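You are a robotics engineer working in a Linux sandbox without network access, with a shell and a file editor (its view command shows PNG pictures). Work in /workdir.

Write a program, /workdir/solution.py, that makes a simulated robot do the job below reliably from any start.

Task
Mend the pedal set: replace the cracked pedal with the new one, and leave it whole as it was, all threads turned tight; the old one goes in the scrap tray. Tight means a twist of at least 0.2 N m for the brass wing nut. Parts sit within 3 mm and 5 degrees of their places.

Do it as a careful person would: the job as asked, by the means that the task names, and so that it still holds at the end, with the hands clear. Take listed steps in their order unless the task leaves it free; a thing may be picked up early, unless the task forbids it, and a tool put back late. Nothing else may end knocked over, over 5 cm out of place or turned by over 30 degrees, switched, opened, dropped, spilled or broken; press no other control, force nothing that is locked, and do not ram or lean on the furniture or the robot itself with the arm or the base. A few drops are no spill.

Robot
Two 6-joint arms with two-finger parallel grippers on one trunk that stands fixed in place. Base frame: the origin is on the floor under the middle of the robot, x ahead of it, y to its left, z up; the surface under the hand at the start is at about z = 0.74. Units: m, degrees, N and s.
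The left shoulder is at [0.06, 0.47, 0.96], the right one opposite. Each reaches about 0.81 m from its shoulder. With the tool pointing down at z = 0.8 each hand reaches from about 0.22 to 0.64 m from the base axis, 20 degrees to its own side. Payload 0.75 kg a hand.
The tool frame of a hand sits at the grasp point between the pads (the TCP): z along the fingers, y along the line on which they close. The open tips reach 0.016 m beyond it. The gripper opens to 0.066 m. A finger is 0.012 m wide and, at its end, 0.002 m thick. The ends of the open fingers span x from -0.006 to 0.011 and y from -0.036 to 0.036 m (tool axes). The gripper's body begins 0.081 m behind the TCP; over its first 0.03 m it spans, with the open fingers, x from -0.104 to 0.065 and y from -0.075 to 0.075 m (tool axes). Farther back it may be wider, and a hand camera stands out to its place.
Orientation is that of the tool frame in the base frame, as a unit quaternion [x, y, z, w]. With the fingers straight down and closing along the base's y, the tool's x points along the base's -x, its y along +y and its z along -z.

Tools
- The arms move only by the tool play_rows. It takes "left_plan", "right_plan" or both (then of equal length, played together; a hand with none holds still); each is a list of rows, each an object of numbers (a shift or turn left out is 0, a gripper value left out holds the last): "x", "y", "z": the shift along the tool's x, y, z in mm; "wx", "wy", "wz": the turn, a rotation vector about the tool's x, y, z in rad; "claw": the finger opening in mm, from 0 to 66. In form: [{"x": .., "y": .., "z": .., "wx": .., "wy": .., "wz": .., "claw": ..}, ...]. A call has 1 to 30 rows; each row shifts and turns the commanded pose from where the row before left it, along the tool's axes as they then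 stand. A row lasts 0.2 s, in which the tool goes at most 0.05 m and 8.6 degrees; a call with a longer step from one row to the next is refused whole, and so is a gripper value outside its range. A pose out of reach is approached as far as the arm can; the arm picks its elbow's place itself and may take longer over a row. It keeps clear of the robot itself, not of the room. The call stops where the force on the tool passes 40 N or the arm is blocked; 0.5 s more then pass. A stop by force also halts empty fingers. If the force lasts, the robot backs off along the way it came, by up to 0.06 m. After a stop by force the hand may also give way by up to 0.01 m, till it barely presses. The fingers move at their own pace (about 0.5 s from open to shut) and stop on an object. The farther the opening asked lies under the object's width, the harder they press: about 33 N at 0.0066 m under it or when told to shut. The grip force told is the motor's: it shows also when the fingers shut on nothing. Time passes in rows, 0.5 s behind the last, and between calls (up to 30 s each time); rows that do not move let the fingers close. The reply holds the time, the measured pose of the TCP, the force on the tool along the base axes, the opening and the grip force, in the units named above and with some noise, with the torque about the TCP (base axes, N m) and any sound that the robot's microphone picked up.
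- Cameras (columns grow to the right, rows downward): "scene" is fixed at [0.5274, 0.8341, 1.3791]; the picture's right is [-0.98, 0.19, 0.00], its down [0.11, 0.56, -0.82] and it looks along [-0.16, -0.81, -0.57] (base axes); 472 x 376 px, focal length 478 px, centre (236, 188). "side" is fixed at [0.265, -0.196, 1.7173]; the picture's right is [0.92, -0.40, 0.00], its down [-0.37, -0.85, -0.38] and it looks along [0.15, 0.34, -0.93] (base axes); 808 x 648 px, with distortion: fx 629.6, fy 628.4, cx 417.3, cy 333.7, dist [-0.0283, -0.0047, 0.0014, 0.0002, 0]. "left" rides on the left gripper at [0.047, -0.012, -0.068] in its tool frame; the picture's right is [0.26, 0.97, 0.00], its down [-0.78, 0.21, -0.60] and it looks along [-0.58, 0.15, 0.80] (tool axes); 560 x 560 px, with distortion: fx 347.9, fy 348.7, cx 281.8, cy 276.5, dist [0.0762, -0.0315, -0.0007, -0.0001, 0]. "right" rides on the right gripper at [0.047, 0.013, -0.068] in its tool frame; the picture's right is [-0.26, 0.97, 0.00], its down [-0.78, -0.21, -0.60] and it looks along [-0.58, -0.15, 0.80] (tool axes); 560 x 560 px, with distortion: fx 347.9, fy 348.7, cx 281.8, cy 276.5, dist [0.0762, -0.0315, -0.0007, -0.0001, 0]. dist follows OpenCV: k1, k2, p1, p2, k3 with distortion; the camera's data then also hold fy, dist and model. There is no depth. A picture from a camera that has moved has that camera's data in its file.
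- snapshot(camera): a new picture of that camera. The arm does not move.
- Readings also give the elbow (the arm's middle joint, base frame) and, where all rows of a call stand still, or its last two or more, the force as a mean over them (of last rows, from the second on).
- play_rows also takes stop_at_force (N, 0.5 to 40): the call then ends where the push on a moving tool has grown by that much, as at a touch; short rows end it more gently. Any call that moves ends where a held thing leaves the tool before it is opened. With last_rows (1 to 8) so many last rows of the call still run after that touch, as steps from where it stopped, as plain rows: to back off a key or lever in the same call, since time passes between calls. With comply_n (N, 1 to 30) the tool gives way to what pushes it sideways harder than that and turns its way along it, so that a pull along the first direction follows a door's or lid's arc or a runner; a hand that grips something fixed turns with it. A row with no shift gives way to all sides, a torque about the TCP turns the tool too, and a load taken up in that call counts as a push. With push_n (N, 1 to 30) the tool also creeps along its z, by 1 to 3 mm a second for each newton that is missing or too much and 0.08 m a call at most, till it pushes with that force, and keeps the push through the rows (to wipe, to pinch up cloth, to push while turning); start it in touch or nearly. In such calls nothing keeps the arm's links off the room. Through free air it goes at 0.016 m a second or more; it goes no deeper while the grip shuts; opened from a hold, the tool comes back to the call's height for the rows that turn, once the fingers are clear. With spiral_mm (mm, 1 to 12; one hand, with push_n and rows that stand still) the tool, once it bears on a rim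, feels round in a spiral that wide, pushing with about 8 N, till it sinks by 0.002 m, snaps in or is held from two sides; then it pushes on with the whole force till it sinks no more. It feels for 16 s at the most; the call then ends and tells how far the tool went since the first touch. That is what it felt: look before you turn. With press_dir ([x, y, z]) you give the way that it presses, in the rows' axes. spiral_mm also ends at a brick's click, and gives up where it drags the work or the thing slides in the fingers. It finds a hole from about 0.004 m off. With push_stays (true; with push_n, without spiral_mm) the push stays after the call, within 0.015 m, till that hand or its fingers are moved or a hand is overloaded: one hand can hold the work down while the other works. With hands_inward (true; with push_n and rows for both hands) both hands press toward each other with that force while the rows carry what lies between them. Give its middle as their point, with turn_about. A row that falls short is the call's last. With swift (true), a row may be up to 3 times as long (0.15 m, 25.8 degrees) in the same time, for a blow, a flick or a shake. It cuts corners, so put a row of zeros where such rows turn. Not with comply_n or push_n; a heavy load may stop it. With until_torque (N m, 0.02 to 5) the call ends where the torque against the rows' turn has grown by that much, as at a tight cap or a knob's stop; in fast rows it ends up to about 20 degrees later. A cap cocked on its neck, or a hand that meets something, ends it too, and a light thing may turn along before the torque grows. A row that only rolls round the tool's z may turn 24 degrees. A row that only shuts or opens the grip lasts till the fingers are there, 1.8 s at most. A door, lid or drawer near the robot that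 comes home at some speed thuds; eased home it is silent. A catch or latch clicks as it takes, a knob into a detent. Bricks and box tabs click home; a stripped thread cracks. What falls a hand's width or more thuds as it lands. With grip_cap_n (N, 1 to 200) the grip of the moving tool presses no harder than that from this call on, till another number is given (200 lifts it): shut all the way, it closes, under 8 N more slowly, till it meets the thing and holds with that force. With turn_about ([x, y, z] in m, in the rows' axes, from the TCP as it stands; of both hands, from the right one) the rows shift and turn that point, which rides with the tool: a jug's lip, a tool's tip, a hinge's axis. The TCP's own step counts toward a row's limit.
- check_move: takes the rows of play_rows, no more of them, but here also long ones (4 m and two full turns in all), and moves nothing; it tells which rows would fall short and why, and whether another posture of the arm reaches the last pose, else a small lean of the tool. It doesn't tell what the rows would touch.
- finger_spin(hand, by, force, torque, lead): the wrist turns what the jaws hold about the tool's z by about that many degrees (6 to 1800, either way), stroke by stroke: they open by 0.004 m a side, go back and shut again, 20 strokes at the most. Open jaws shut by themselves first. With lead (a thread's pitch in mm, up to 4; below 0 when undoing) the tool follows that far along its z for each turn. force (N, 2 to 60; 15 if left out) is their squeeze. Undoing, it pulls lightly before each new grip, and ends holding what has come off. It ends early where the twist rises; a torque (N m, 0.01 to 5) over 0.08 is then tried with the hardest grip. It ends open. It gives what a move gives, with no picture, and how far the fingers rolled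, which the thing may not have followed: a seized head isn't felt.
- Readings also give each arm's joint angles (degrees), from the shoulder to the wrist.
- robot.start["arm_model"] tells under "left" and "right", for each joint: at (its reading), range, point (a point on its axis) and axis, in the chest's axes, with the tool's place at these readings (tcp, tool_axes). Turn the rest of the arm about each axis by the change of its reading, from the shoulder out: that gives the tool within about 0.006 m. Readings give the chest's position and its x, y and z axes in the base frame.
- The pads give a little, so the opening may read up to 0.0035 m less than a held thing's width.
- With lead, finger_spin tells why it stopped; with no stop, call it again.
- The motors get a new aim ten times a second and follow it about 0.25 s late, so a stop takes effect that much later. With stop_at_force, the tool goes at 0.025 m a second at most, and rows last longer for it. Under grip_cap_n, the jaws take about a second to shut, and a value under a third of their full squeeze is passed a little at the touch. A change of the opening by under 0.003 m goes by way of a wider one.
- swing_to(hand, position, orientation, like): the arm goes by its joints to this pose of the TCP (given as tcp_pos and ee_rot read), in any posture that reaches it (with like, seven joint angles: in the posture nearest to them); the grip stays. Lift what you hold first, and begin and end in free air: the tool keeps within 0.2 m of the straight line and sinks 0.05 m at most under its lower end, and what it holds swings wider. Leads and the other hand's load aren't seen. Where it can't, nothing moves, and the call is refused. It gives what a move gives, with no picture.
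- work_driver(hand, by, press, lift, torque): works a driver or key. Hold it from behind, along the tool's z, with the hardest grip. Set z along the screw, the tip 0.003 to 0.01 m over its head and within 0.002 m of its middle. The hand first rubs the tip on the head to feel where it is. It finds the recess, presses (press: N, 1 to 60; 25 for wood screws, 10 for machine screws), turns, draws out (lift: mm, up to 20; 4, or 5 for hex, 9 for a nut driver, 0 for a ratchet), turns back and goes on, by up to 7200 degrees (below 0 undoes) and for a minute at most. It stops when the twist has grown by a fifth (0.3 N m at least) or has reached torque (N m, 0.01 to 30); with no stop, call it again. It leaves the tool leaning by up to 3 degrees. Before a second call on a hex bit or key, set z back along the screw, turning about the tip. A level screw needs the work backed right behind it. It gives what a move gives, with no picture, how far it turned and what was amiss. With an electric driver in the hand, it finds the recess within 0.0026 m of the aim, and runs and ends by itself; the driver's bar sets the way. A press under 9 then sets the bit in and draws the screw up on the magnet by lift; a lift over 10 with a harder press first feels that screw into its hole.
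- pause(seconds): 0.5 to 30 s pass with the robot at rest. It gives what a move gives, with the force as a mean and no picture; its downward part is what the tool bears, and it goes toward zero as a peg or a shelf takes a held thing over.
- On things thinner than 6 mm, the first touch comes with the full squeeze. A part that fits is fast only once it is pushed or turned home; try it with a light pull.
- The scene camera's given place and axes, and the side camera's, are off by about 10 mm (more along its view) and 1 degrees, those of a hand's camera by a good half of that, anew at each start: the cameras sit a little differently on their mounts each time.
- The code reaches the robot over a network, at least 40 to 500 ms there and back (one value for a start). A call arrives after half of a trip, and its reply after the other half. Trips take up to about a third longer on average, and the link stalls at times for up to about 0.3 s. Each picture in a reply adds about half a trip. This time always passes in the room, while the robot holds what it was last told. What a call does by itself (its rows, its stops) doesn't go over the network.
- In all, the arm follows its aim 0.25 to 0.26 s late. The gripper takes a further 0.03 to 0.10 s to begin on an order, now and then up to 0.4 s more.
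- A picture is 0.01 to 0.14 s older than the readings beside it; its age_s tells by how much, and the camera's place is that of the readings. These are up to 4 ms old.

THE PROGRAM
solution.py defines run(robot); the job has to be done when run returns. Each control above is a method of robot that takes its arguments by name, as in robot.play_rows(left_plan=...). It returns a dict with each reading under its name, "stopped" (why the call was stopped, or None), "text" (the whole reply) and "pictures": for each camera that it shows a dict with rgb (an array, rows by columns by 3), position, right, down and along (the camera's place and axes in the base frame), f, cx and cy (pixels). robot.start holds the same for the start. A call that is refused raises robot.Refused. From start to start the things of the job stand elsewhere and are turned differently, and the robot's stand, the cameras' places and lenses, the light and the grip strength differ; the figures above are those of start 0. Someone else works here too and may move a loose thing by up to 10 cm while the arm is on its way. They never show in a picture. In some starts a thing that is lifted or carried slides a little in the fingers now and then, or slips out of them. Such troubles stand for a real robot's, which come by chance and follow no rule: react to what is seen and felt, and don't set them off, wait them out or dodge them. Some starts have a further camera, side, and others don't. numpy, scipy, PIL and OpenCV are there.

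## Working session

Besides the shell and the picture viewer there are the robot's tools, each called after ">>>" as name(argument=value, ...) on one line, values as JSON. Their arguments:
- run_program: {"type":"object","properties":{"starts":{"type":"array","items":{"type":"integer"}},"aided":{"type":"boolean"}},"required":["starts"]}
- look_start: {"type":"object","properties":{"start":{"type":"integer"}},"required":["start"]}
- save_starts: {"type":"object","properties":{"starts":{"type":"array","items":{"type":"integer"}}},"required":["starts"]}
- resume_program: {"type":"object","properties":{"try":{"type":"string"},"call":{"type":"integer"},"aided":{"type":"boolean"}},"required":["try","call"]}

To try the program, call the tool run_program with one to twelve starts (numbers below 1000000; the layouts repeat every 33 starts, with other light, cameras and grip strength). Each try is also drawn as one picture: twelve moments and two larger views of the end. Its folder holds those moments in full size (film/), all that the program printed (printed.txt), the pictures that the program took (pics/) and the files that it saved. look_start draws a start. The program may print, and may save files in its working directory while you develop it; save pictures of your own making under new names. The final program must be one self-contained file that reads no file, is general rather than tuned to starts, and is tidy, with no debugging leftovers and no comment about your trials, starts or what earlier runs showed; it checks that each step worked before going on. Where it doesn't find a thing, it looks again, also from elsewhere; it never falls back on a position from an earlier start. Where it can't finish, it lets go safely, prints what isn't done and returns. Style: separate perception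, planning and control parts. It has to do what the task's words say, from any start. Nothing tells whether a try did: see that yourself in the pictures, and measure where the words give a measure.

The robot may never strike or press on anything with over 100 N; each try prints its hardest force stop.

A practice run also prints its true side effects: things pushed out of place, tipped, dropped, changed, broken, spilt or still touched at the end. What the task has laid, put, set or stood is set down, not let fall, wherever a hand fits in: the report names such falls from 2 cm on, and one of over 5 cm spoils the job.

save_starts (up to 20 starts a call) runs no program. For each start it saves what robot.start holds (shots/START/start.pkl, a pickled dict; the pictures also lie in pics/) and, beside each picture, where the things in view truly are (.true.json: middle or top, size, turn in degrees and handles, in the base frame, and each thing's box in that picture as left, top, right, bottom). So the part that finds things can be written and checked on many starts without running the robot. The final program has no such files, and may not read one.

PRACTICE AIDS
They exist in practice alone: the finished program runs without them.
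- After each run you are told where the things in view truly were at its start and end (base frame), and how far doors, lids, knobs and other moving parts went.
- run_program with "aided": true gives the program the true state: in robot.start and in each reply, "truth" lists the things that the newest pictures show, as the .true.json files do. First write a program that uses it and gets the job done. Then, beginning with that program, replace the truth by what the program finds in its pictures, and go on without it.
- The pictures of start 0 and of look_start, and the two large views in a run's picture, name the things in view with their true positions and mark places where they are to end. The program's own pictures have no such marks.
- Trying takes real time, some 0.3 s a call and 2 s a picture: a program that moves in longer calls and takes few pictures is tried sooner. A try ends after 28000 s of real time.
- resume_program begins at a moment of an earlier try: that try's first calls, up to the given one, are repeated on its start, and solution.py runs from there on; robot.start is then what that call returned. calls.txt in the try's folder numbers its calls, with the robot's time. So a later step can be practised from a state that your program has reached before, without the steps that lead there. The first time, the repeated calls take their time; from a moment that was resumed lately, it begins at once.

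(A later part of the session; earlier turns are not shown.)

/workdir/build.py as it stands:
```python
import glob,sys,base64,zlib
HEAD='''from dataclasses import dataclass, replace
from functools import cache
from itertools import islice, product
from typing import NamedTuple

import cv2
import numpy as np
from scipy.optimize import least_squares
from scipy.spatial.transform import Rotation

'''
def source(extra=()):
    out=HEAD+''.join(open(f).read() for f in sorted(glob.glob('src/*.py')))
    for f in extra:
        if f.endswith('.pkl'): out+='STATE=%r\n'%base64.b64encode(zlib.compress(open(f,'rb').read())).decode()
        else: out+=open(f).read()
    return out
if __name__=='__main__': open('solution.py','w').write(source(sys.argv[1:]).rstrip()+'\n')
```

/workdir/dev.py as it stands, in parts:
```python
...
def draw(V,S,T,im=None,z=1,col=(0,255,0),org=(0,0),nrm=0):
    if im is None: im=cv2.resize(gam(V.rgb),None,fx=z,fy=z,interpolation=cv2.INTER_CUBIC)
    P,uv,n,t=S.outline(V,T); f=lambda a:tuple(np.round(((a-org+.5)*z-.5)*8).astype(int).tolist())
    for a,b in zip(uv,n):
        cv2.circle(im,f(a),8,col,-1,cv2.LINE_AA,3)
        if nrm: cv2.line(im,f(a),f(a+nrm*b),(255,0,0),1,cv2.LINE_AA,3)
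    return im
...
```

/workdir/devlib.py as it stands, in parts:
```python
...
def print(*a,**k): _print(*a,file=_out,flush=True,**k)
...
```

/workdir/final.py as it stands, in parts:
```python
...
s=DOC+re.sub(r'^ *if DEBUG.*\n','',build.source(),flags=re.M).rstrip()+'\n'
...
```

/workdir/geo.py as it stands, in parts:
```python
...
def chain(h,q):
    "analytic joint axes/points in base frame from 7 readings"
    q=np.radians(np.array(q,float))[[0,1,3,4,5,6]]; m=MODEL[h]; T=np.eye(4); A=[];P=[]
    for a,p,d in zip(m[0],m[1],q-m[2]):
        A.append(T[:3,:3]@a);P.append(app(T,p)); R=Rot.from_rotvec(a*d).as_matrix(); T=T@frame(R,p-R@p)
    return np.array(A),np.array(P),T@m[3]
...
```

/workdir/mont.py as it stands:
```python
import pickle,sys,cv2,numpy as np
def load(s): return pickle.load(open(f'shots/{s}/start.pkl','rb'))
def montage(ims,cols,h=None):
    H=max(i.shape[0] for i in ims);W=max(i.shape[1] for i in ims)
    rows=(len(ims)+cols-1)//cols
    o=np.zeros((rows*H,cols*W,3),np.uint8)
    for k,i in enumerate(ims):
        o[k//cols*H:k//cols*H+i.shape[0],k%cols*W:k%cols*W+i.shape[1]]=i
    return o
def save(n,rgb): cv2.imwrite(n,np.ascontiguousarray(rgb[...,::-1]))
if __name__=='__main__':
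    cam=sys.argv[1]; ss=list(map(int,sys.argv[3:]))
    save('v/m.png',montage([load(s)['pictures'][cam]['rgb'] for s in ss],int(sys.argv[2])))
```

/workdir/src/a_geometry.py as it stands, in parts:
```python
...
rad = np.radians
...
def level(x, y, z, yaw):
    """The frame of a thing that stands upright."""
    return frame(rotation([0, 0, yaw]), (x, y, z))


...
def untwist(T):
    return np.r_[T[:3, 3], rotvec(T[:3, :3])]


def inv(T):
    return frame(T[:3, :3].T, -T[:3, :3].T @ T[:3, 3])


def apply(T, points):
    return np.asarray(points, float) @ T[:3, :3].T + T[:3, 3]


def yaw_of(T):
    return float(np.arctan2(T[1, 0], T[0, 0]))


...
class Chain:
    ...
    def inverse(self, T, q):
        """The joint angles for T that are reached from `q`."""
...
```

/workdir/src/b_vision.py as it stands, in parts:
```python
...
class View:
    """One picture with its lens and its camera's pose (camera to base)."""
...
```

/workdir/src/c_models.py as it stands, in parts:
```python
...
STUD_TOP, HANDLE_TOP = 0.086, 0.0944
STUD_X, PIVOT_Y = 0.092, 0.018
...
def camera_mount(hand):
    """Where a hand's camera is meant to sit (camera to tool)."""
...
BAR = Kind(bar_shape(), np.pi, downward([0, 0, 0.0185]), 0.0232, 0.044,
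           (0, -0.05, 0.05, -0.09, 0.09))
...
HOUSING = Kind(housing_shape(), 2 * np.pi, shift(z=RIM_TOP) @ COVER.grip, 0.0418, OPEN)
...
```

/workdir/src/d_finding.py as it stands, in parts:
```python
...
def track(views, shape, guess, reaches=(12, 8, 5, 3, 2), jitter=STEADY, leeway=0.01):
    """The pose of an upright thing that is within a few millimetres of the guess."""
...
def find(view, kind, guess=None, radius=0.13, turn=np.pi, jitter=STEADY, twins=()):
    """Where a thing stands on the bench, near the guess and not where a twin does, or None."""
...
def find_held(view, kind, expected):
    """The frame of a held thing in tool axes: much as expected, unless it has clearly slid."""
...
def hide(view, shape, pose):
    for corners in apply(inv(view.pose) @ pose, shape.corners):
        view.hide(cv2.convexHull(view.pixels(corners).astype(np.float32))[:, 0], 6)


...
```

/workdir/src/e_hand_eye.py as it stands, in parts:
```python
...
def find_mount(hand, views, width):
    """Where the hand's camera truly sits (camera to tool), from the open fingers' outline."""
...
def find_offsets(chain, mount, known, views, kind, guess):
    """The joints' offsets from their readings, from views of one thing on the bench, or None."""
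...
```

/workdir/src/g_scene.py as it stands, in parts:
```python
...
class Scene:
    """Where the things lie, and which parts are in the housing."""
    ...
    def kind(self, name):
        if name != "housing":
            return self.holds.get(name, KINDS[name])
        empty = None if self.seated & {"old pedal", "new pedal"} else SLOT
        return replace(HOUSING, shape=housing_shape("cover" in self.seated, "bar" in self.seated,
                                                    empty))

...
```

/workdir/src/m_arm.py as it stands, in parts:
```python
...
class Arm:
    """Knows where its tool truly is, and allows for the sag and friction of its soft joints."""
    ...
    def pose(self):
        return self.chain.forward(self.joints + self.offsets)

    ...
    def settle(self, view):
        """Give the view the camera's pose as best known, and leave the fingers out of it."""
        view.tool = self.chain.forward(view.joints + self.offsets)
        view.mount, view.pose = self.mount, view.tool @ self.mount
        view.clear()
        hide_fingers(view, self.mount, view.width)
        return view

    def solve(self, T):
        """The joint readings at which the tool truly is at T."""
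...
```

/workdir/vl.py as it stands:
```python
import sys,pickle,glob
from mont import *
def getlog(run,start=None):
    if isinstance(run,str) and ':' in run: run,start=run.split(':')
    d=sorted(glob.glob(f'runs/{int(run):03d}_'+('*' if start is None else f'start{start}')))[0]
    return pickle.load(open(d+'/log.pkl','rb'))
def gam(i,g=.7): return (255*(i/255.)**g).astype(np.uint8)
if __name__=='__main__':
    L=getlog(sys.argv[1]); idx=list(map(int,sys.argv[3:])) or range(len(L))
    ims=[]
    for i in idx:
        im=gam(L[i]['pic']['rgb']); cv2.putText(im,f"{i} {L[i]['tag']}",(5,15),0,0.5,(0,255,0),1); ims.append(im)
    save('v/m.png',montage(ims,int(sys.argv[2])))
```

View /workdir/v/a.png

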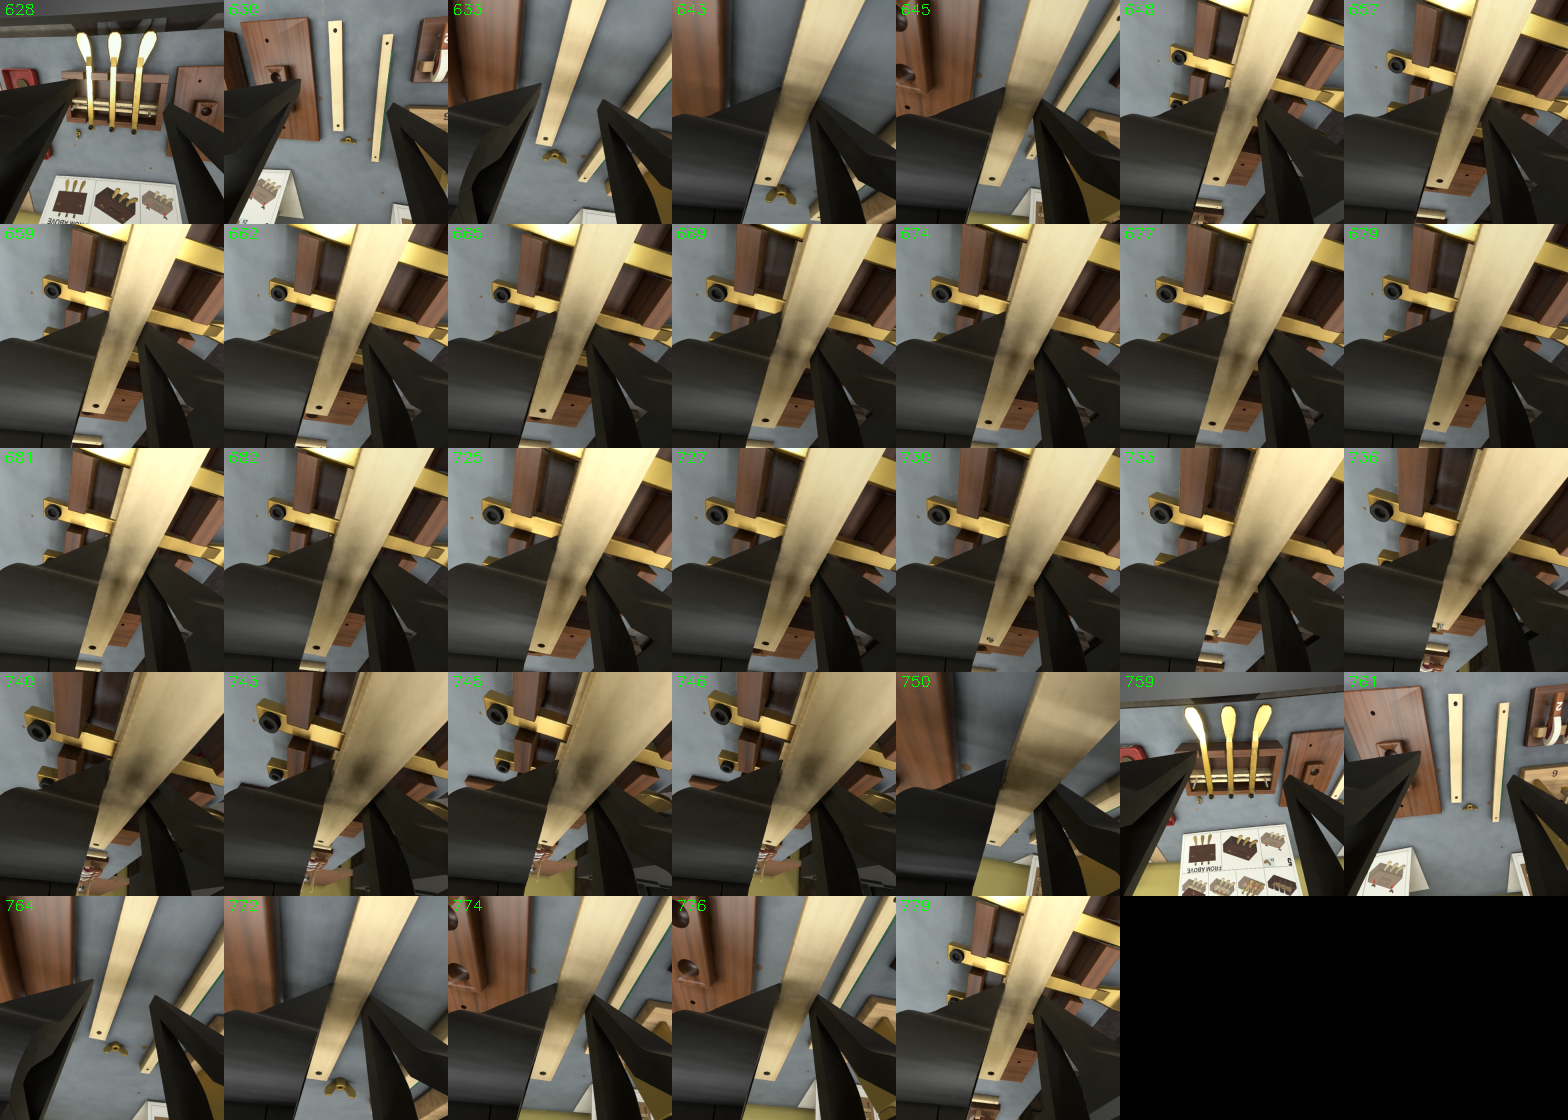

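View /workdir/v/b.png

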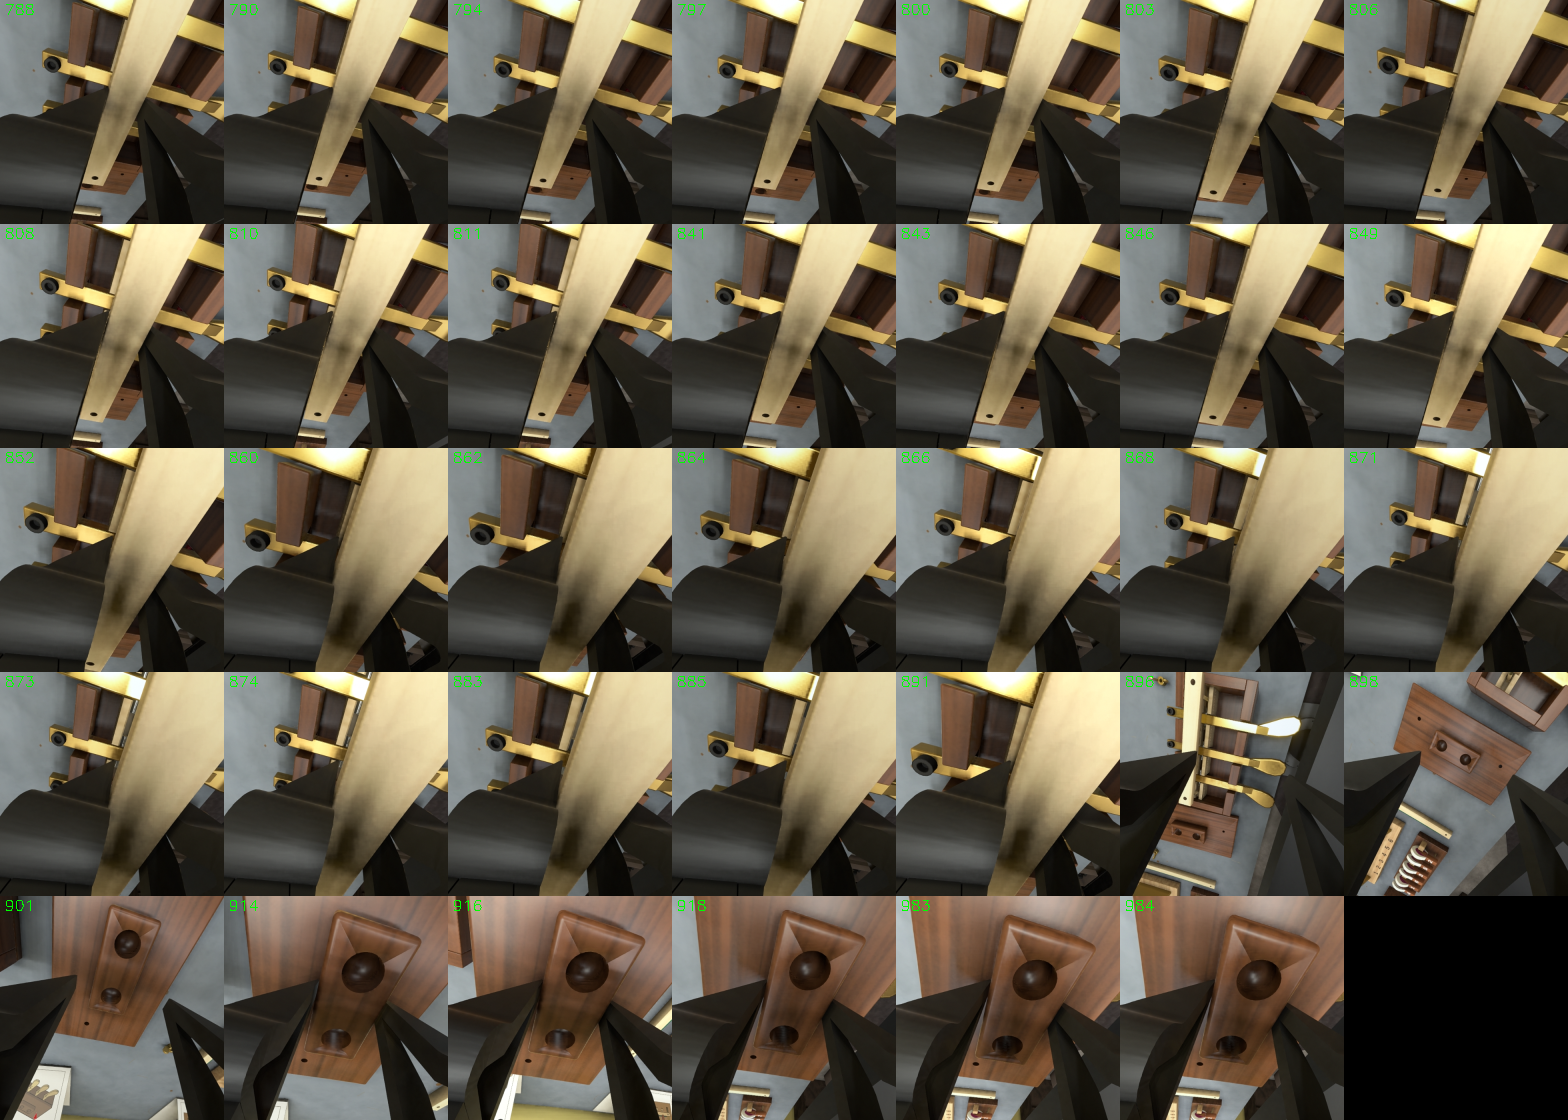

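```bash
cd /workdir; cat runs/044_start68/pics/648_left.json; cat src/b_vision.py | sed -n 1,140p; cat src/e_hand_eye.py | sed -n 1,45p; grep -n "def bar_shape" -A14 src/c_models.py
```

```text
{"position": [0.3852, -0.023, 0.933], "right": [-0.9588, -0.2808, 0.0434], "down": [-0.2005, 0.7769, 0.5969], "along": [-0.2014, 0.5636, -0.8011], "f": 347.9, "cx": 281.8, "cy": 276.5, "fy": 348.7, "dist": [0.0762, -0.0315, -0.0007, -0.0001, 0], "model": "radial", "age_s": 0.024}# ======================================================================================
# Perception: pictures, outline models and fitting one to the other
# ======================================================================================

BRIGHTER = unit([1, 1, 1])
BLUER = unit([-1, 0, 1])
LESS_GOLDEN = unit([-1, -0.2, 0.55])
REDDER = unit([2, -1, -1])
ANY = np.zeros(3)


def sample(image, uv):
    """The image at real-valued pixel places of any array shape."""
    uv = np.asarray(uv, np.float32)
    flat = uv.reshape(-1, 2)
    count = len(flat)
    grid = np.concatenate([flat, np.zeros((1024 - count % 1024, 2), np.float32)])
    values = cv2.remap(image, grid.reshape(-1, 1024, 2), None, cv2.INTER_LINEAR,
                       borderMode=cv2.BORDER_REPLICATE)
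    return values.reshape((-1,) + image.shape[2:])[:count].reshape(uv.shape[:-1] + image.shape[2:])


class View:
    """One picture with its lens and its camera's pose (camera to base)."""

    def __init__(self, picture):
        self.rgb = picture["rgb"]
        self.focal = np.array([picture["f"], picture.get("fy", picture["f"])])
        self.centre = np.array([picture["cx"], picture["cy"]])
        self.dist = np.array(picture.get("dist", np.zeros(5)), float)
        axes = np.stack([picture["right"], picture["down"], picture["along"]], 1)
        self.pose = frame(Rotation.from_matrix(axes).as_matrix(), picture["position"])
        self.image = cv2.GaussianBlur(self.rgb.astype(np.float32), (0, 0), 0.7)
        self.front = 0.0                # the x of the bench's front edge, once that is known
        self.clear()

    def clear(self):
        self.free = np.zeros(self.rgb.shape[:2], np.float32)
        self.free[3:-3, 3:-3] = 1

    def pixels(self, points):
        """Pixel places of points in camera axes."""
        z = np.maximum(points[..., 2], 1e-3)
        x, y = points[..., 0] / z, points[..., 1] / z
        k1, k2, p1, p2, k3 = self.dist
        r2 = np.minimum(x * x + y * y, 2.0)
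        gain = 1 + r2 * (k1 + r2 * (k2 + r2 * k3))
        bent = np.stack([x * gain + 2 * p1 * x * y + p2 * (r2 + 2 * x * x),
                         y * gain + p1 * (r2 + 2 * y * y) + 2 * p2 * x * y], -1)
        return bent * self.focal + self.centre

    def project(self, points):
        return self.pixels(apply(inv(self.pose), points))

    def rays(self):
        """For each pixel the way in which it looks, in base axes."""
        flat = (np.moveaxis(np.indices(self.free.shape)[::-1], 0, -1) - self.centre) / self.focal
        r2 = (flat ** 2).sum(2, keepdims=True)
        flat /= 1 + r2 * (self.dist[0] + r2 * self.dist[1])
        return np.dstack([flat, np.ones(self.free.shape)]) @ self.pose[:3, :3].T

    def hide(self, outline, margin=4):
        """Leave the inside of a pixel polygon out of all further measuring."""
        mask = np.zeros(self.free.shape, np.uint8)
        cv2.fillPoly(mask, [np.clip(outline, -5000, 5000).astype(np.int32)], 1)
        self.free *= 1 - cv2.dilate(mask, np.ones((2 * margin + 1,) * 2, np.uint8))

    def edges(self, uv, normal, reach, contrast, count=3):
        """The strongest edges along each normal: their offsets in pixels, and the trust in them."""
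        steps = np.arange(-reach - 2.5, reach + 2.51, 0.5)
        line = uv[:, None] + steps[None, :, None] * normal[:, None]
        side = np.c_[-normal[:, 1], normal[:, 0]][:, None]
        profile = sum(sample(self.image, line + k * side) for k in (-1.2, 0, 1.2)) / 3
        slope = np.linalg.norm(profile[:, 2:] - profile[:, :-2], axis=2)
        before, at, after = slope[:, 1:-3], slope[:, 2:-2], slope[:, 3:-1]
        change = np.log((profile[:, 6:] + 10) / (profile[:, :-6] + 10))
        strength = np.where(contrast.any(1)[:, None], (change * contrast[:, None]).sum(2),
                            np.linalg.norm(change, axis=2) * 0.6)
        strength = strength * ((at > before) & (at >= after))
        offset = steps[3:-3] + 0.25 * (before - after) / np.minimum(before - 2 * at + after, -1e-6)
        best = np.argsort(-strength, 1)[:, :count]
        strength = np.take_along_axis(strength, best, 1)
        rank = np.where(contrast.any(1)[:, None], strength / np.maximum(strength[:, :1], 0.01), 1)
        trust = np.clip(strength / 0.25, 0, 1) * (strength > 0.045) * rank
        return np.take_along_axis(offset, best, 1), trust


class Shape:
    """Points on the edges of a thing, with the two faces that meet at each, and its solids.

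    An edge is used where it is an outline (one face seen), a `crease` also where both are
    seen. `contrast` tells how the colour changes from the inside out, if that is known.
    """

    def __init__(self):
        self.table = np.zeros((0, 18))
        self.solids = []

    @property
    def points(self):
        return self.table[:, :3]

    @property
    def corners(self):
        """The eight corners of each solid."""
        picks = np.array(list(np.ndindex(2, 2, 2)))
        return np.array([solid[picks, [0, 1, 2]] for solid in self.solids])

    def plain(self):
        """The same shape, with nothing assumed about what lies round it."""
        shape = Shape().include(self)
        shape.table[:, 12:15] = ANY
        return shape

    def keep(self, which):
        self.table = self.table[which]

    def add(self, points, tangent, face_a, face_b, bevel=0.0, crease=False, contrast=ANY,
            weight=1.0):
        count = len(points)
        columns = [np.broadcast_to(v, (count, 3))
                   for v in (points, unit(tangent), unit(face_a), unit(face_b), contrast)]
        extra = np.broadcast_to([bevel, crease, weight], (count, 3))
        self.table = np.vstack([self.table, np.hstack(columns + [extra])])

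    def line(self, start, end, face_a, face_b, step=0.005, **kind):
        start, end = np.array(start, float), np.array(end, float)
        count = max(1, int(round(norm(end - start) / step)))
        points = start + ((np.arange(count) + 0.5) / count)[:, None] * (end - start)
        self.add(points, end - start, face_a, face_b, **kind)

    def prism(self, outline, low, high, parts="tb", gloss=0.0, **kind):
        """Top (t), upright (s) and bottom (b) edges over an anticlockwise outline.

        A wall that is seen at less than the angle `gloss` mirrors the bench, and does not show.
        """
        outline = np.array(outline, float)
        along = unit(np.roll(outline, -1, 0) - outline)
        faces = np.c_[along[:, 1], -along[:, 0], np.full(len(outline), -gloss)]
        for i, (a, b) in enumerate(zip(outline, np.roll(outline, -1, 0))):
# ======================================================================================
# Perception: finding the cameras on the hands, and the joints' true zero
# ======================================================================================


def find_mount(hand, views, width):
    """Where the hand's camera truly sits (camera to tool), from the open fingers' outline."""
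    meant, shape = camera_mount(hand), finger_shape(width)
    for view in views:
        view.clear()
    points, _, normal, _ = shape.outline(views[0], inv(meant))
    steps = np.arange(-0.02, 0.0201, 0.001)
    moves = np.stack(np.meshgrid(steps, steps, steps[::2]), -1).reshape(-1, 3)
    uv = views[0].pixels(apply(inv(meant), points)[None] - moves[:, None])
    bright = np.mean([np.log(view.image.max(2) + 8) for view in views], 0)
    bright = cv2.GaussianBlur(bright, (0, 0), 2.5)
    inside = sample(views[0].free, uv)
    step = np.clip(sample(bright, uv + 5 * normal) - sample(bright, uv - 5 * normal), -0.3, 0.6)
    score = (step * inside).sum(1) / np.maximum(inside.sum(1), 60)

    def mount(x):
        return meant @ twist(x)

    fit = refine(views, shape, lambda x, view: inv(mount(x)),
                 np.r_[moves[score.argmax()], 0, 0, 0], [0.007] * 3 + [0.007] * 3,
                 mean=np.zeros(6), jitter=(1e-6, 1e-6))
    return mount(fit.x), fit


def hide_fingers(view, mount, width):
    for side in (-1, 1):
        _, far, near = finger_edges(width, side)
        t = np.linspace(0, 1, 12)[:, None]
        far = view.pixels(apply(inv(mount), far[0] + 1.1 * t * (far[1] - far[0])))
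        near = view.pixels(apply(inv(mount), near[0] + 1.5 * t * (near[1] - near[0])))
        border = [[2500 * side, near[-1, 1]], [2500 * side, 3000], [far[-1, 0], 3000]]
        view.hide(np.vstack([far[::-1], near, border]))


# How far each joint may be from its reading; the first one only turns the arm's whole world.
OFFSET_SPREAD = rad([0.01, 0.4, 0.5, 1.5, 1.5, 2.5])


def find_offsets(chain, mount, known, views, kind, guess):
    """The joints' offsets from their readings, from views of one thing on the bench, or None."""
112:def bar_shape():
113-    shape = Shape()
114-    shape.box([-0.106, -0.012, 0], [0.106, 0.012, 0.012], bevel=0.0003, contrast=-BRIGHTER,
115-              step=0.004)
116-    for x in (-STUD_X, STUD_X):
117-        shape.ring([x, 0, 0.012], 0.0033, 12, hole=True, crease=True, contrast=-BRIGHTER)
118-    return shape
119-
120-
121-def cover_shape(contrast=ANY):
122-    top, handle = COVER_TOP - RIM_TOP, HANDLE_TOP - RIM_TOP
123-    shape = Shape()
124-    shape.box([-HALF_LENGTH, -HALF_WIDTH, 0], [HALF_LENGTH, HALF_WIDTH, top], "tb",
125-              VARNISH, bevel=0.0025, contrast=contrast, step=0.006)
126-    shape.box([-0.0462, -0.021, top], [0.0462, 0.021, handle], "")
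```

>>> save_starts(starts=[68])

```text
shots/68: start.pkl, pics/000_scene.true.json, pics/000_right.true.json, pics/000_left.true.json, pics/000_side.true.json
```

```bash
cd /workdir; cat > emu.py <<'E'
from dev import *
import dev
class R0: pass
def pic(d,n,h):
    p=json.load(open('%s/pics/%03d_%s.json'%(d,n,h))); p['rgb']=np.ascontiguousarray(cv2.imread('%s/pics/%03d_%s.png'%(d,n,h))[...,::-1]); return p
def emu_arm(start,h):
    r=R0(); r.start=pickle.load(open('shots/%d/start.pkl'%start,'rb')); A=Arm(r,h); return A
def emu_view(A,d,n,width=.066):
    v=View(pic(d,n,A.hand)); told=v.pose@inv(camera_mount(A.hand))
    q=A.solve(told)+A.offsets; v.joints=A.chain.inverse(told,q); v.width=width; v.n=n; return A.settle(v)
E
cat > t58.py <<'E'
from emu import *
d='runs/044_start68'; A=emu_arm(68,'left')
V=[emu_view(A,d,n) for n in (7,9,11,16,18,21)]
A.mount,f=find_mount('left',V,.066); print('mount',f.x*1e3,f.share)
dev.DEBUG=1
r=find_offsets(A.chain,A.mount,A.offsets,[A.settle(v) for v in V],HOUSING,level(.437,.146,.74,rad(-125))); A.offsets=r[0]; print(np.degrees(A.offsets),r[1][:3,3])
S=Scene(); S.seated={'new pedal'}; K=S.kind('housing')
v=emu_view(A,d,628); s=find(v,K,level(.355,.02,.74,-np.pi/2)); H=s.pose; print('housing',H[:3,3]*1e3,np.degrees(yaw_of(H)))
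v=emu_view(A,d,633,.044); s=find(v,BAR,level(.39,.36,.74,0),.05); print(s.pose[:3,3])
held=inv(BAR.grip); VT=[]
for n in (643,645,648,657,659,662,665,669,674,677,679,681,682,725,727,730,733,736,740,743,745,746):
    v=emu_view(A,d,n,.0229); print(n,end=' '); held=find_held(v,BAR,held); hide(v,BAR.shape,v.tool@held)
    if n>645:
        H2,fit=track([v],K.shape,H,(8,5,3,2)); print('     track %.2f %d'%(fit.share,fit.count),untwist(inv(H)@H2)[[0,1,5]]*1e3,fit.spread*1e3,'holes',(apply(inv(H2)@v.tool@held,[[-STUD_X,0,0],[STUD_X,0,0]])*1e3).round(1).ravel())
        if n in(648,657,662,665,682,730): VT.append(draw(v,BAR.shape,inv(v.pose)@v.tool@held,draw(v,K.shape,inv(v.pose)@H2),col=(255,0,0)))
save('v/m.png',montage(VT,3)); print(STUD_X,PIVOT_Y,STUD_TOP)
E
python3 t58.py 2>&1 | cut -c1-200
```

```text
mount [ -6.788  -2.628  -4.468  10.756   2.73  -11.286] 0.9482758620689655
  offsets 6 [-0.    -0.039  0.249 -2.236 -1.949 -1.983] [ 0.    -0.282  0.614 -2.317 -2.1   -2.033] [0.01  0.061 0.093 0.036 0.054 0.099] [0.904 0.952 0.907 0.947 0.932 0.905]
[ 0.    -0.282  0.614 -2.317 -2.1   -2.033] [0.446 0.153 0.74 ]
housing [358.972  28.403 740.   ] -91.18913343200329
[0.39 0.36 0.74]
643   held firm 0.94 63 [ -0.249   0.234   3.704  -3.127 -11.63    3.145] slid 1.00 70 [ -3.15    0.291   3.982  -2.558 -13.88    2.577] 
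645   held firm 0.93 63 [-0.191  0.195  0.21  -2.592 -6.401  1.868] slid 0.94 66 [-3.568  0.251  0.687 -2.36  -2.581  0.341] 
648   held firm 0.90 62 [-0.152  0.157 -0.038 -2.206 -3.581  1.01 ] slid 0.99 69 [-3.171  0.197  0.374 -2.226  3.014 -1.051] 
     track 0.67 60 [-0.053  0.188 -2.197] [0.348 0.358 1.52 ] holes [ 95.4  18.2 101.8 -88.6  18.4 103.4]
657   held firm 0.82 55 [-0.034 -0.128 -2.613  1.746 -1.153 -7.71 ] slid 0.97 68 [ -2.629   0.156   0.212  -1.467 -16.221  -0.936] SLID
     track 0.82 55 [-0.187  0.091 -1.767] [0.334 0.347 1.598] holes [ 93.6  18.7  81.8 -90.4  18.6  84.3]
659   held firm 0.97 68 [-0.082  0.095 -0.028 -1.144 -4.29  -3.655] slid 0.97 68 [-0.487  0.107 -0.08  -0.843 -6.511 -3.423] 
     track 0.90 60 [ 0.266  0.004 -1.885] [0.335 0.348 1.619] holes [ 93.9  18.7  81.9 -90.1  18.9  83.7]
662   held firm 0.96 66 [-0.129  0.069 -0.411 -1.883 -8.267  2.054] slid 0.97 68 [ -0.756   0.087  -0.524  -1.29  -12.868   2.376] 
     track 0.75 47 [-0.083  0.552 -2.558] [0.333 0.348 1.635] holes [ 95.2  19.7  82.9 -88.8  20.3  83.3]
665   held firm 0.97 67 [-0.083  0.024 -2.924 -1.119 -4.963 -0.624] slid 0.97 68 [-0.716  0.033 -2.991 -0.805 -6.592 -0.795] 
     track 0.75 45 [-0.136  0.354 -2.873] [0.334 0.348 1.672] holes [ 95.4  19.8  82.9 -88.6  20.3  83.8]
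669   held firm 0.27 21 [ 0.01   0.034 -1.46   0.37  -0.04  -9.588] slid 0.82 53 [  2.65   -0.007 -12.092   0.036  17.328   3.713] SLID
     track 0.68 45 [ 0.011  0.299 -3.08 ] [0.329 0.34  1.633] holes [ 93.7  17.   83.7 -90.3  18.5  84.8]
674   held firm 0.93 65 [-0.146 -0.044 -0.627 -1.848 -5.551  2.808] slid 0.92 67 [-2.571 -0.011 -0.523 -1.396 -2.844  1.038] 
     track 0.63 41 [-0.25   0.51  -3.392] [0.329 0.341 1.628] holes [ 93.8  17.6  83.3 -90.2  18.6  84.2]
677   held firm 0.92 66 [-0.172 -0.048 -0.148 -1.923 -7.82   0.363] slid 0.93 68 [-2.183 -0.025 -0.231 -1.196 -7.617 -0.926] 
     track 0.68 43 [-0.348  0.572 -2.655] [0.331 0.338 1.643] holes [ 93.3  18.2  83.8 -90.7  19.   84.3]
679   held firm 0.94 67 [-0.106 -0.033 -0.096 -1.565 -3.199 -0.035] slid 0.93 66 [ 0.08  -0.031 -0.185 -1.087 -6.564  0.496] 
     track 0.60 43 [-0.128  0.317 -1.843] [0.332 0.344 1.594] holes [ 93.5  16.9  93.2 -90.5  17.9  93.1]
681   held firm 0.94 67 [-0.072 -0.03  -0.123 -1.459 -0.903 -0.18 ] slid 0.96 72 [-2.3   -0.01   0.037 -1.252  5.189 -2.505] 
     track 0.66 51 [ 0.134  0.21  -0.476] [0.343 0.349 1.631] holes [ 93.1  17.1 102.5 -90.9  18.4 102.5]
682   held firm 0.94 67 [-0.065 -0.02  -0.001 -1.435 -0.256 -0.103] slid 0.94 67 [-0.202 -0.019  0.001 -1.414  0.063 -0.273] 
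     track 0.57 44 [ 0.073  0.161 -1.65 ] [0.339 0.35  1.591] holes [ 93.4  17.3 104.1 -90.6  18.3 103.9]
725   held firm 0.87 65 [ 0.154 -0.048 -0.9    0.38  12.9   -3.884] slid 0.94 65 [ 2.302 -0.083 -0.82   0.058 16.351 -3.22 ] 
     track 0.76 42 [-0.24   0.255 -2.477] [0.33  0.336 1.619] holes [ 89.9  20.1  82.5 -94.1  18.1  79.6]
727   held firm 0.80 59 [ 0.206  0.042  0.079  0.102 15.927  1.364] slid 0.91 62 [ 2.076 -0.094 -0.325 -0.918 28.839 -1.819] 
     track 0.82 42 [-0.08   0.299 -2.836] [0.331 0.336 1.714] holes [ 90.2  20.   81.8 -93.8  18.2  76.9]
730   held firm 0.65 43 [-0.041 -0.06  -1.541 -0.81   6.303 16.684] slid 0.92 65 [ 1.298 -0.07  -0.653 -0.656 61.656 -4.145] SLID
     track 0.76 44 [-0.078  0.478 -3.197] [0.329 0.332 1.678] holes [ 91.5  20.1  83.4 -92.1  17.8  71.6]
733   held firm 0.32 21 [ 0.002 -0.072  0.646  0.467  3.066 10.545] slid 0.85 66 [ -5.276  -0.028   0.217  -2.521 102.849 -12.269] SLID
     track 0.74 42 [ 0.706  0.791 -5.612] [0.336 0.332 1.771] holes [ 86.6  20.5  84.1 -96.6  17.2  67.7]
736   held firm 0.41 30 [-0.072  0.276  1.115  1.702 -0.732 10.528] slid 0.88 67 [-4.189  0.135  0.516 -0.742 84.704 -0.039] SLID
     track 0.68 41 [ 0.538  1.018 -6.521] [0.338 0.332 1.86 ] holes [  82.4   17.9   84.  -100.5   15.5   64. ]
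740   held firm 0.38 26 [0.065 0.039 1.498 1.908 5.523 3.722] slid 0.95 60 [ 6.581 -0.255 -4.341 -0.251 46.038  0.773] SLID
     track 0.49 29 [2.074 1.049 6.37 ] [0.377 0.345 2.858] holes [ 92.5  17.1  84.5 -91.3  18.3  75.1]
743   held firm 0.77 48 [-0.076 -0.288 -1.532  6.003  7.354 12.987] slid 0.97 59 [ 0.726 -0.219 -0.654 -1.046 36.942 -0.031] SLID
     track 0.52 27 [ 2.992 -1.472  5.892] [0.383 0.356 2.681] holes [ 93.8  22.3  94.1 -90.   22.4  84.7]
745   held firm 0.94 58 [ 0.015 -0.161 -0.008 -0.774 -0.274  0.521] slid 0.97 60 [ 0.574 -0.163 -0.202 -0.509 -1.659  1.073] 
     track 0.43 26 [ -1.805  -0.848 -36.979] [0.377 0.342 2.164] holes [ 97.3  26.1  98.4 -86.6  18.3  96.8]
746   held firm 0.92 57 [ 0.018 -0.114 -0.001 -0.528 -0.179  0.833] slid 0.97 60 [ 0.854 -0.122 -0.313 -0.247 -1.913  1.651] 
     track 0.44 26 [ -2.011  -0.825 -35.946] [0.374 0.34  2.121] holes [ 97.5  26.1  98.3 -86.3  18.6  96.8]
0.092 0.018 0.086
```

View /workdir/v/m.png

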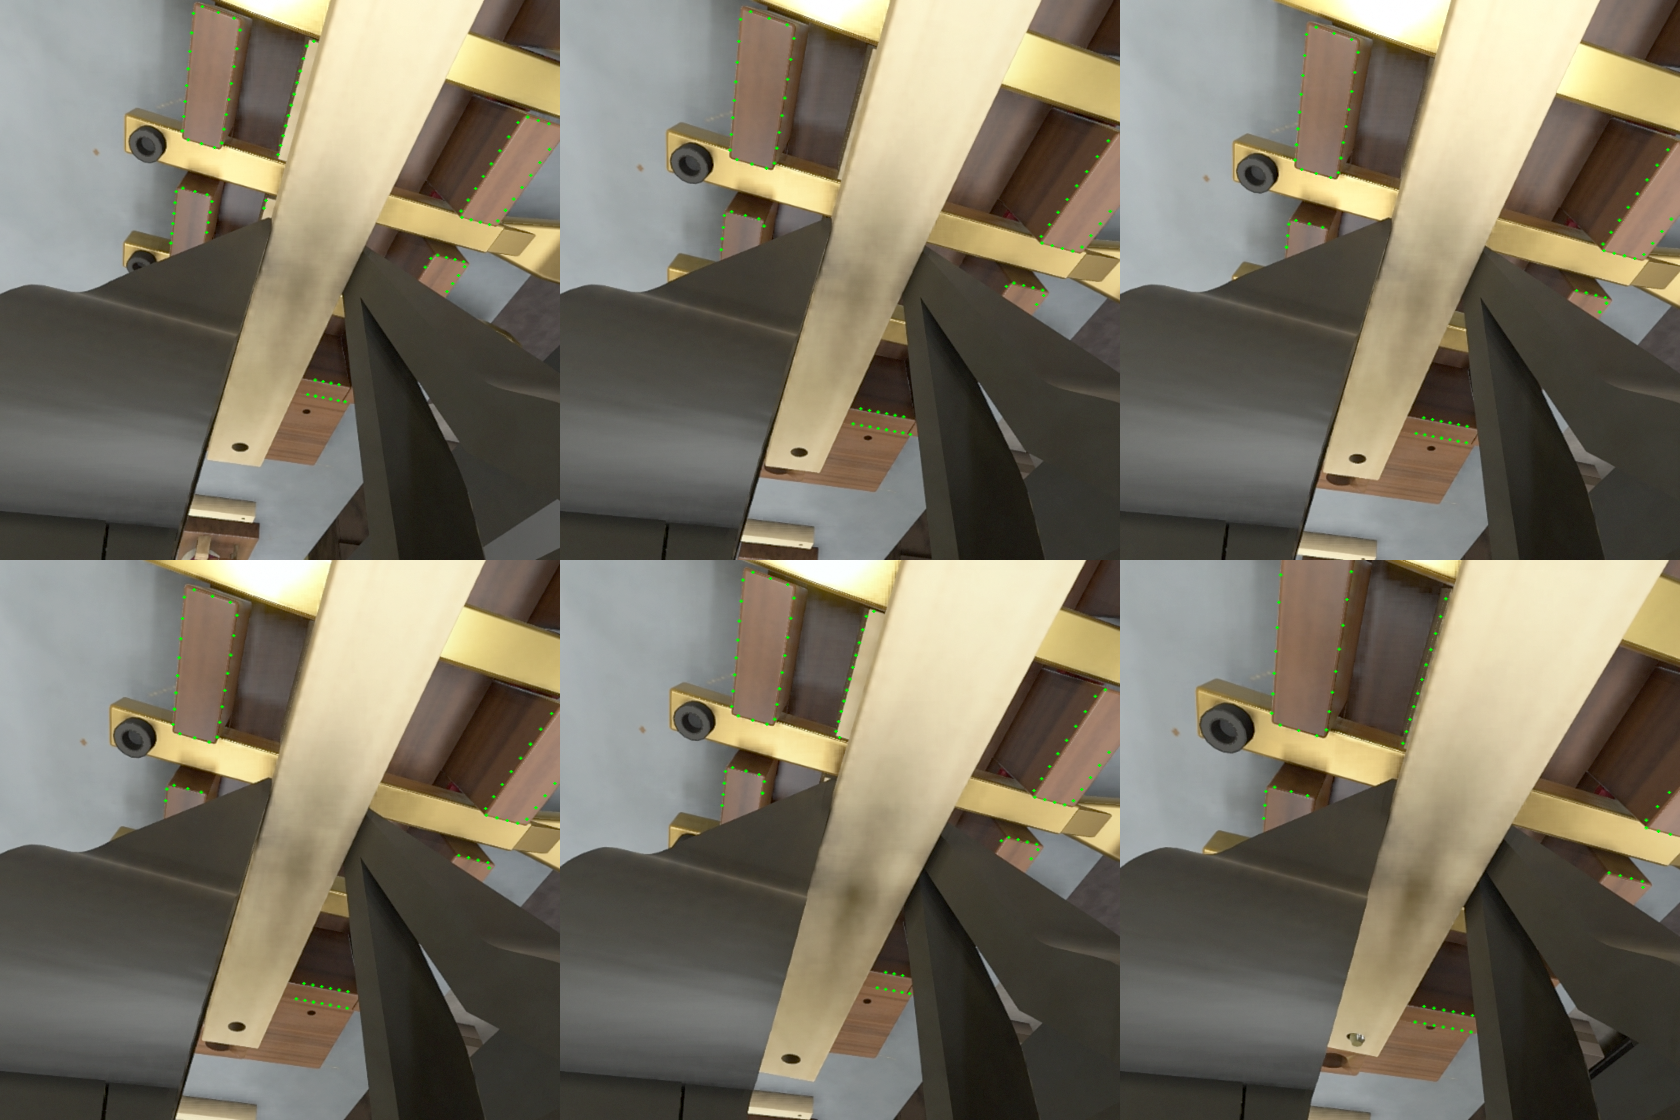

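```bash
cd /workdir; for d in runs/039_* runs/042_*; do echo -n "${d:5} | "; awk '/^== /{tag=$2; n=0} tag ~ /^take_off_bar|^put_in_bar/ && /held firm/ {n++; if(n==1){ s=$0; gsub(/[][]/," ",s); split(s,a," "); printf "%s firm %s z%s slid %s x%s z%s p%s %s| ", substr(tag,1,3),a[3],a[7],a[12],a[14],a[16],a[18],a[20]}} tag=="put_in_bar" && /above/{p++} tag=="put_in_bar" && /ends/{e++} tag=="put_in_bar" && /home/{s=$0; gsub(/[][]/," ",s); split(s,a," "); h=a[2]" "a[4]} END{print "pecks",p,"ends",e,"home",h}' $d/trace.txt; done; grep -n "def refine" -A48 src/b_vision.py
```

```text
039_start33 | tak firm 0.94 z2.65 slid 0.94 x-0.22 z2.72 p8.22 | put firm 0.92 z-0.35 slid 0.89 x-1.82 z-0.34 p-2.92 | pecks 1 ends 1 home -0.5 -1.24
039_start34 | tak firm 0.90 z0.41 slid 0.96 x-0.43 z0. p10.84 | put firm 0.90 z-0.17 slid 0.95 x-1.07 z0.34 p-6.51 | pecks 1 ends 2 home -0.21 -0.27
039_start35 | tak firm 0.93 z-1.17 slid 0.94 x-2.58 z-1.07 p-0.16 | put firm 0.90 z1.94 slid 0.92 x-1.46 z2.02 p4.66 | pecks 1 ends 1 home -0.56 0.78
039_start36 | tak firm 0.93 z1.02 slid 0.96 x-2.51 z1.09 p-2.28 | put firm 1.00 z-0.26 slid 1.00 x-1.67 z-0.19 p2.01 | pecks 1 ends 1 home -0.59 0.06
039_start37 | tak firm 0.98 z0.01 slid 0.94 x-0.73 z-0.01 p-2.51 | put firm 0.93 z0.53 slid 0.94 x-1.63 z0.55 p1.25 | pecks 1 ends 1 home -0.8 0.52
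039_start38 | tak firm 0.95 z-0.69 slid 0.96 x-0.49 z-0.75 p-5.83 | put firm 0.92 z0.68 slid 0.90 x-1.22 z0.68 p-2.91 | pecks 1 ends 1 home -0.25 0.24
039_start39 | tak firm 0.93 z-0.25 slid 0.94 x-2.27 z-0.11 p6.06 | put firm 0.81 z0.48 slid 0.82 x-2.13 z0.63 p3.63 | pecks 1 ends 1 home -1.26 0.96
039_start40 | tak firm 0.98 z0.78 slid 0.98 x-1.06 z0.78 p-0.28 | put firm 0.94 z1.35 slid 0.94 x-1.55 z1.3 p-1.42 | pecks 1 ends 2 home 0.34 -0.3
039_start41 | tak firm 0.96 z-1.08 slid 0.96 x-1.29 z-1.09 p2.8 | put firm 0.91 z-0.13 slid 0.93 x-1.25 z-0.17 p-3.75 | pecks 1 ends 2 home 0.38 0.99
039_start42 | tak firm 0.83 z-0.79 slid 0.99 x-4.17 z1.13 p-9.84 SLID| put firm 0.96 z2.59 slid 0.97 x-3.76 z2.84 p-1.68 | pecks 1 ends 2 home 1.37 -0.39
039_start43 | tak firm 0.95 z-1.81 slid 0.95 x-1.53 z-1.71 p7.75 | put firm 0.86 z1.16 slid 0.87 x-1.89 z1.24 p-8.64 | pecks 1 ends 1 home -0.95 0.72
039_start44 | tak firm 0.97 z-1.01 slid 0.98 x-0.9 z-0.99 p3.08 | put firm 0.89 z0.65 slid 0.90 x-2.4 z0.58 p-0.3 | pecks 1 ends 1 home -0.18 0.78
042_start117 | tak firm 0.94 z-0.21 slid 0.94 x-2.21 z-0.61 p10.58 | put firm 0.97 z1.45 slid 0.97 x-2.21 z1.59 p-0.16 | pecks 1 ends 1 home 0.1 0.97
042_start150 | tak firm 0.98 z0.13 slid 0.98 x-2.06 z0.21 p4.34 | pecks  ends  home 
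042_start57 | tak firm 1.00 z1.76 slid 0.99 x-2.28 z1.79 p-9.88 | pecks  ends  home 
042_start58 | tak firm 0.95 z0.03 slid 0.95 x-0.29 z0.04 p0.26 | put firm 0.87 z0.19 slid 0.89 x-1.55 z0.31 p2.64 | pecks 1 ends 2 home -0.68 -0.01
042_start59 | tak firm 0.95 z-1.68 slid 0.96 x-1.43 z-1.67 p18.14 | put firm 0.83 z1.05 slid 0.96 x-5.82 z1.52 p2.78 | pecks 1 ends 2 home -0.87 -0.15
042_start60 | tak firm 0.98 z1.06 slid 0.98 x-1.23 z1.06 p-3.62 | put firm 0.91 z0.91 slid 0.91 x-1.67 z0.99 p-1.67 | pecks 1 ends 1 home 0.58 0.93
042_start61 | tak firm 0.96 z-1.04 slid 0.95 x-0.6 z-1.04 p-1.12 | put firm 0.89 z0.1 slid 0.90 x-2.83 z0.1 p-3.28 | pecks 1 ends 1 home -0.65 0.61
042_start62 | tak firm 0.96 z-0.69 slid 0.95 x-0.3 z-0.65 p5.27 | put firm 0.94 z-0.18 slid 0.93 x-2.57 z-0.17 p-1.37 | pecks 1 ends 2 home -0.25 0.74
042_start63 | tak firm 0.95 z0.63 slid 0.96 x-1.62 z0.73 p9.86 | put firm 0.70 z0.94 slid 0.76 x-8.63 z-5.86 p109.26 | pecks 1 ends 1 home -0.85 0.25
042_start64 | tak firm 0.94 z-0.48 slid 0.95 x-1.47 z-0.42 p7.11 | put firm 0.96 z-0.5 slid 0.96 x-2.33 z-0.44 p1.59 | pecks 2 ends 1 home -0.53 0.46
042_start65 | tak firm 0.85 z0.28 slid 1.00 x-0.91 z2.08 p-16.67 | put firm 0.96 z3.17 slid 0.97 x-2.58 z3.37 p-8.28 | pecks 1 ends 1 home -0.72 -1.43
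042_start84 | tak firm 0.96 z-0.05 slid 0.98 x-0.81 z-0.01 p-5.1 | put firm 0.90 z1.21 slid 0.93 x-1.91 z1.23 p0.33 | pecks 1 ends 1 home 0.47 0.5
213:def refine(views, shape, place, start, prior, reaches=(10, 6, 4, 2.5, 2), mean=None,
214-           jitter=(0.0003, 0.0012)):
215-    """Fit numbers x so that the shape, placed by place(x, view) in camera axes, lies on edges.
216-
217-    `prior` is the standard deviation of x about `mean`; each view may also be off by `jitter`.
218-    """
219-    size = len(start)
220-    x = np.r_[start, np.zeros(6 * len(views))]
221-    centre = np.r_[start if mean is None else mean, np.zeros(6 * len(views))]
222-    stiffness = 1 / np.r_[prior, np.tile(np.repeat(jitter, 3), len(views))] ** 2
223-
224-    def placed(values, k):
225-        return twist(values[size + 6 * k:size + 6 * k + 6]) @ place(values[:size], views[k])
226-
227-    for reach in reaches:
228-        found = []
229-        for k, view in enumerate(views):
230-            points, uv, normal, rows = shape.outline(view, placed(x, k))
231-            offset, strength = view.edges(uv, normal, reach, rows[:, 12:15])
232-            T = place(x[:size], view)
233-            chain = np.stack([untwist(place(x[:size] + 1e-6 * e, view) @ inv(T)) / 1e-6
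234-                              for e in np.eye(size)], 1)
235-            found.append((points, uv, normal, offset, strength, rows[:, 17], chain))
236-        for scale in (reach / 2, reach / 3, reach / 4, reach / 5):
237-            H, g, hits = np.diag(stiffness), stiffness * (centre - x), []
238-            for k, (points, uv, normal, offset, strength, weight, chain) in enumerate(found):
239-                P = apply(placed(x, k), points)
240-                gap = offset - ((views[k].pixels(P) - uv) * normal).sum(1)[:, None]
241-                score = strength / (1 + (gap / scale) ** 2)
242-                pick = np.arange(len(P)), score.argmax(1)
243-                gap, w = gap[pick], score[pick] * weight / max(scale, 0.6) ** 2
244-                hits.append((abs(gap) < 1.2) & (strength[pick] > 0))
245-                slope = normal * views[k].focal / P[:, 2:]
246-                slope = np.c_[slope, -(slope * P[:, :2]).sum(1) / P[:, 2]]
247-                J6 = np.c_[slope, np.cross(P, slope)]
248-                J = np.c_[J6 @ chain, J6]
249-                columns = np.r_[np.arange(size), size + 6 * k + np.arange(6)]
250-                H[np.ix_(columns, columns)] += J.T @ (J * w[:, None])
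251-                g[columns] += J.T @ (w * gap)
252-            x = x + np.linalg.solve(H, g)
253-    every = np.concatenate(hits)
254-    return Fit(x[:size], float(every.sum() / max(len(every), 1)), int(every.sum()),
255-               np.sqrt(np.diag(np.linalg.inv(H)))[:size],
256-               [float(h.sum() / max(len(h), 1)) for h in hits],
257-               [placed(x, k) for k in range(len(views))])
258-
259-
```

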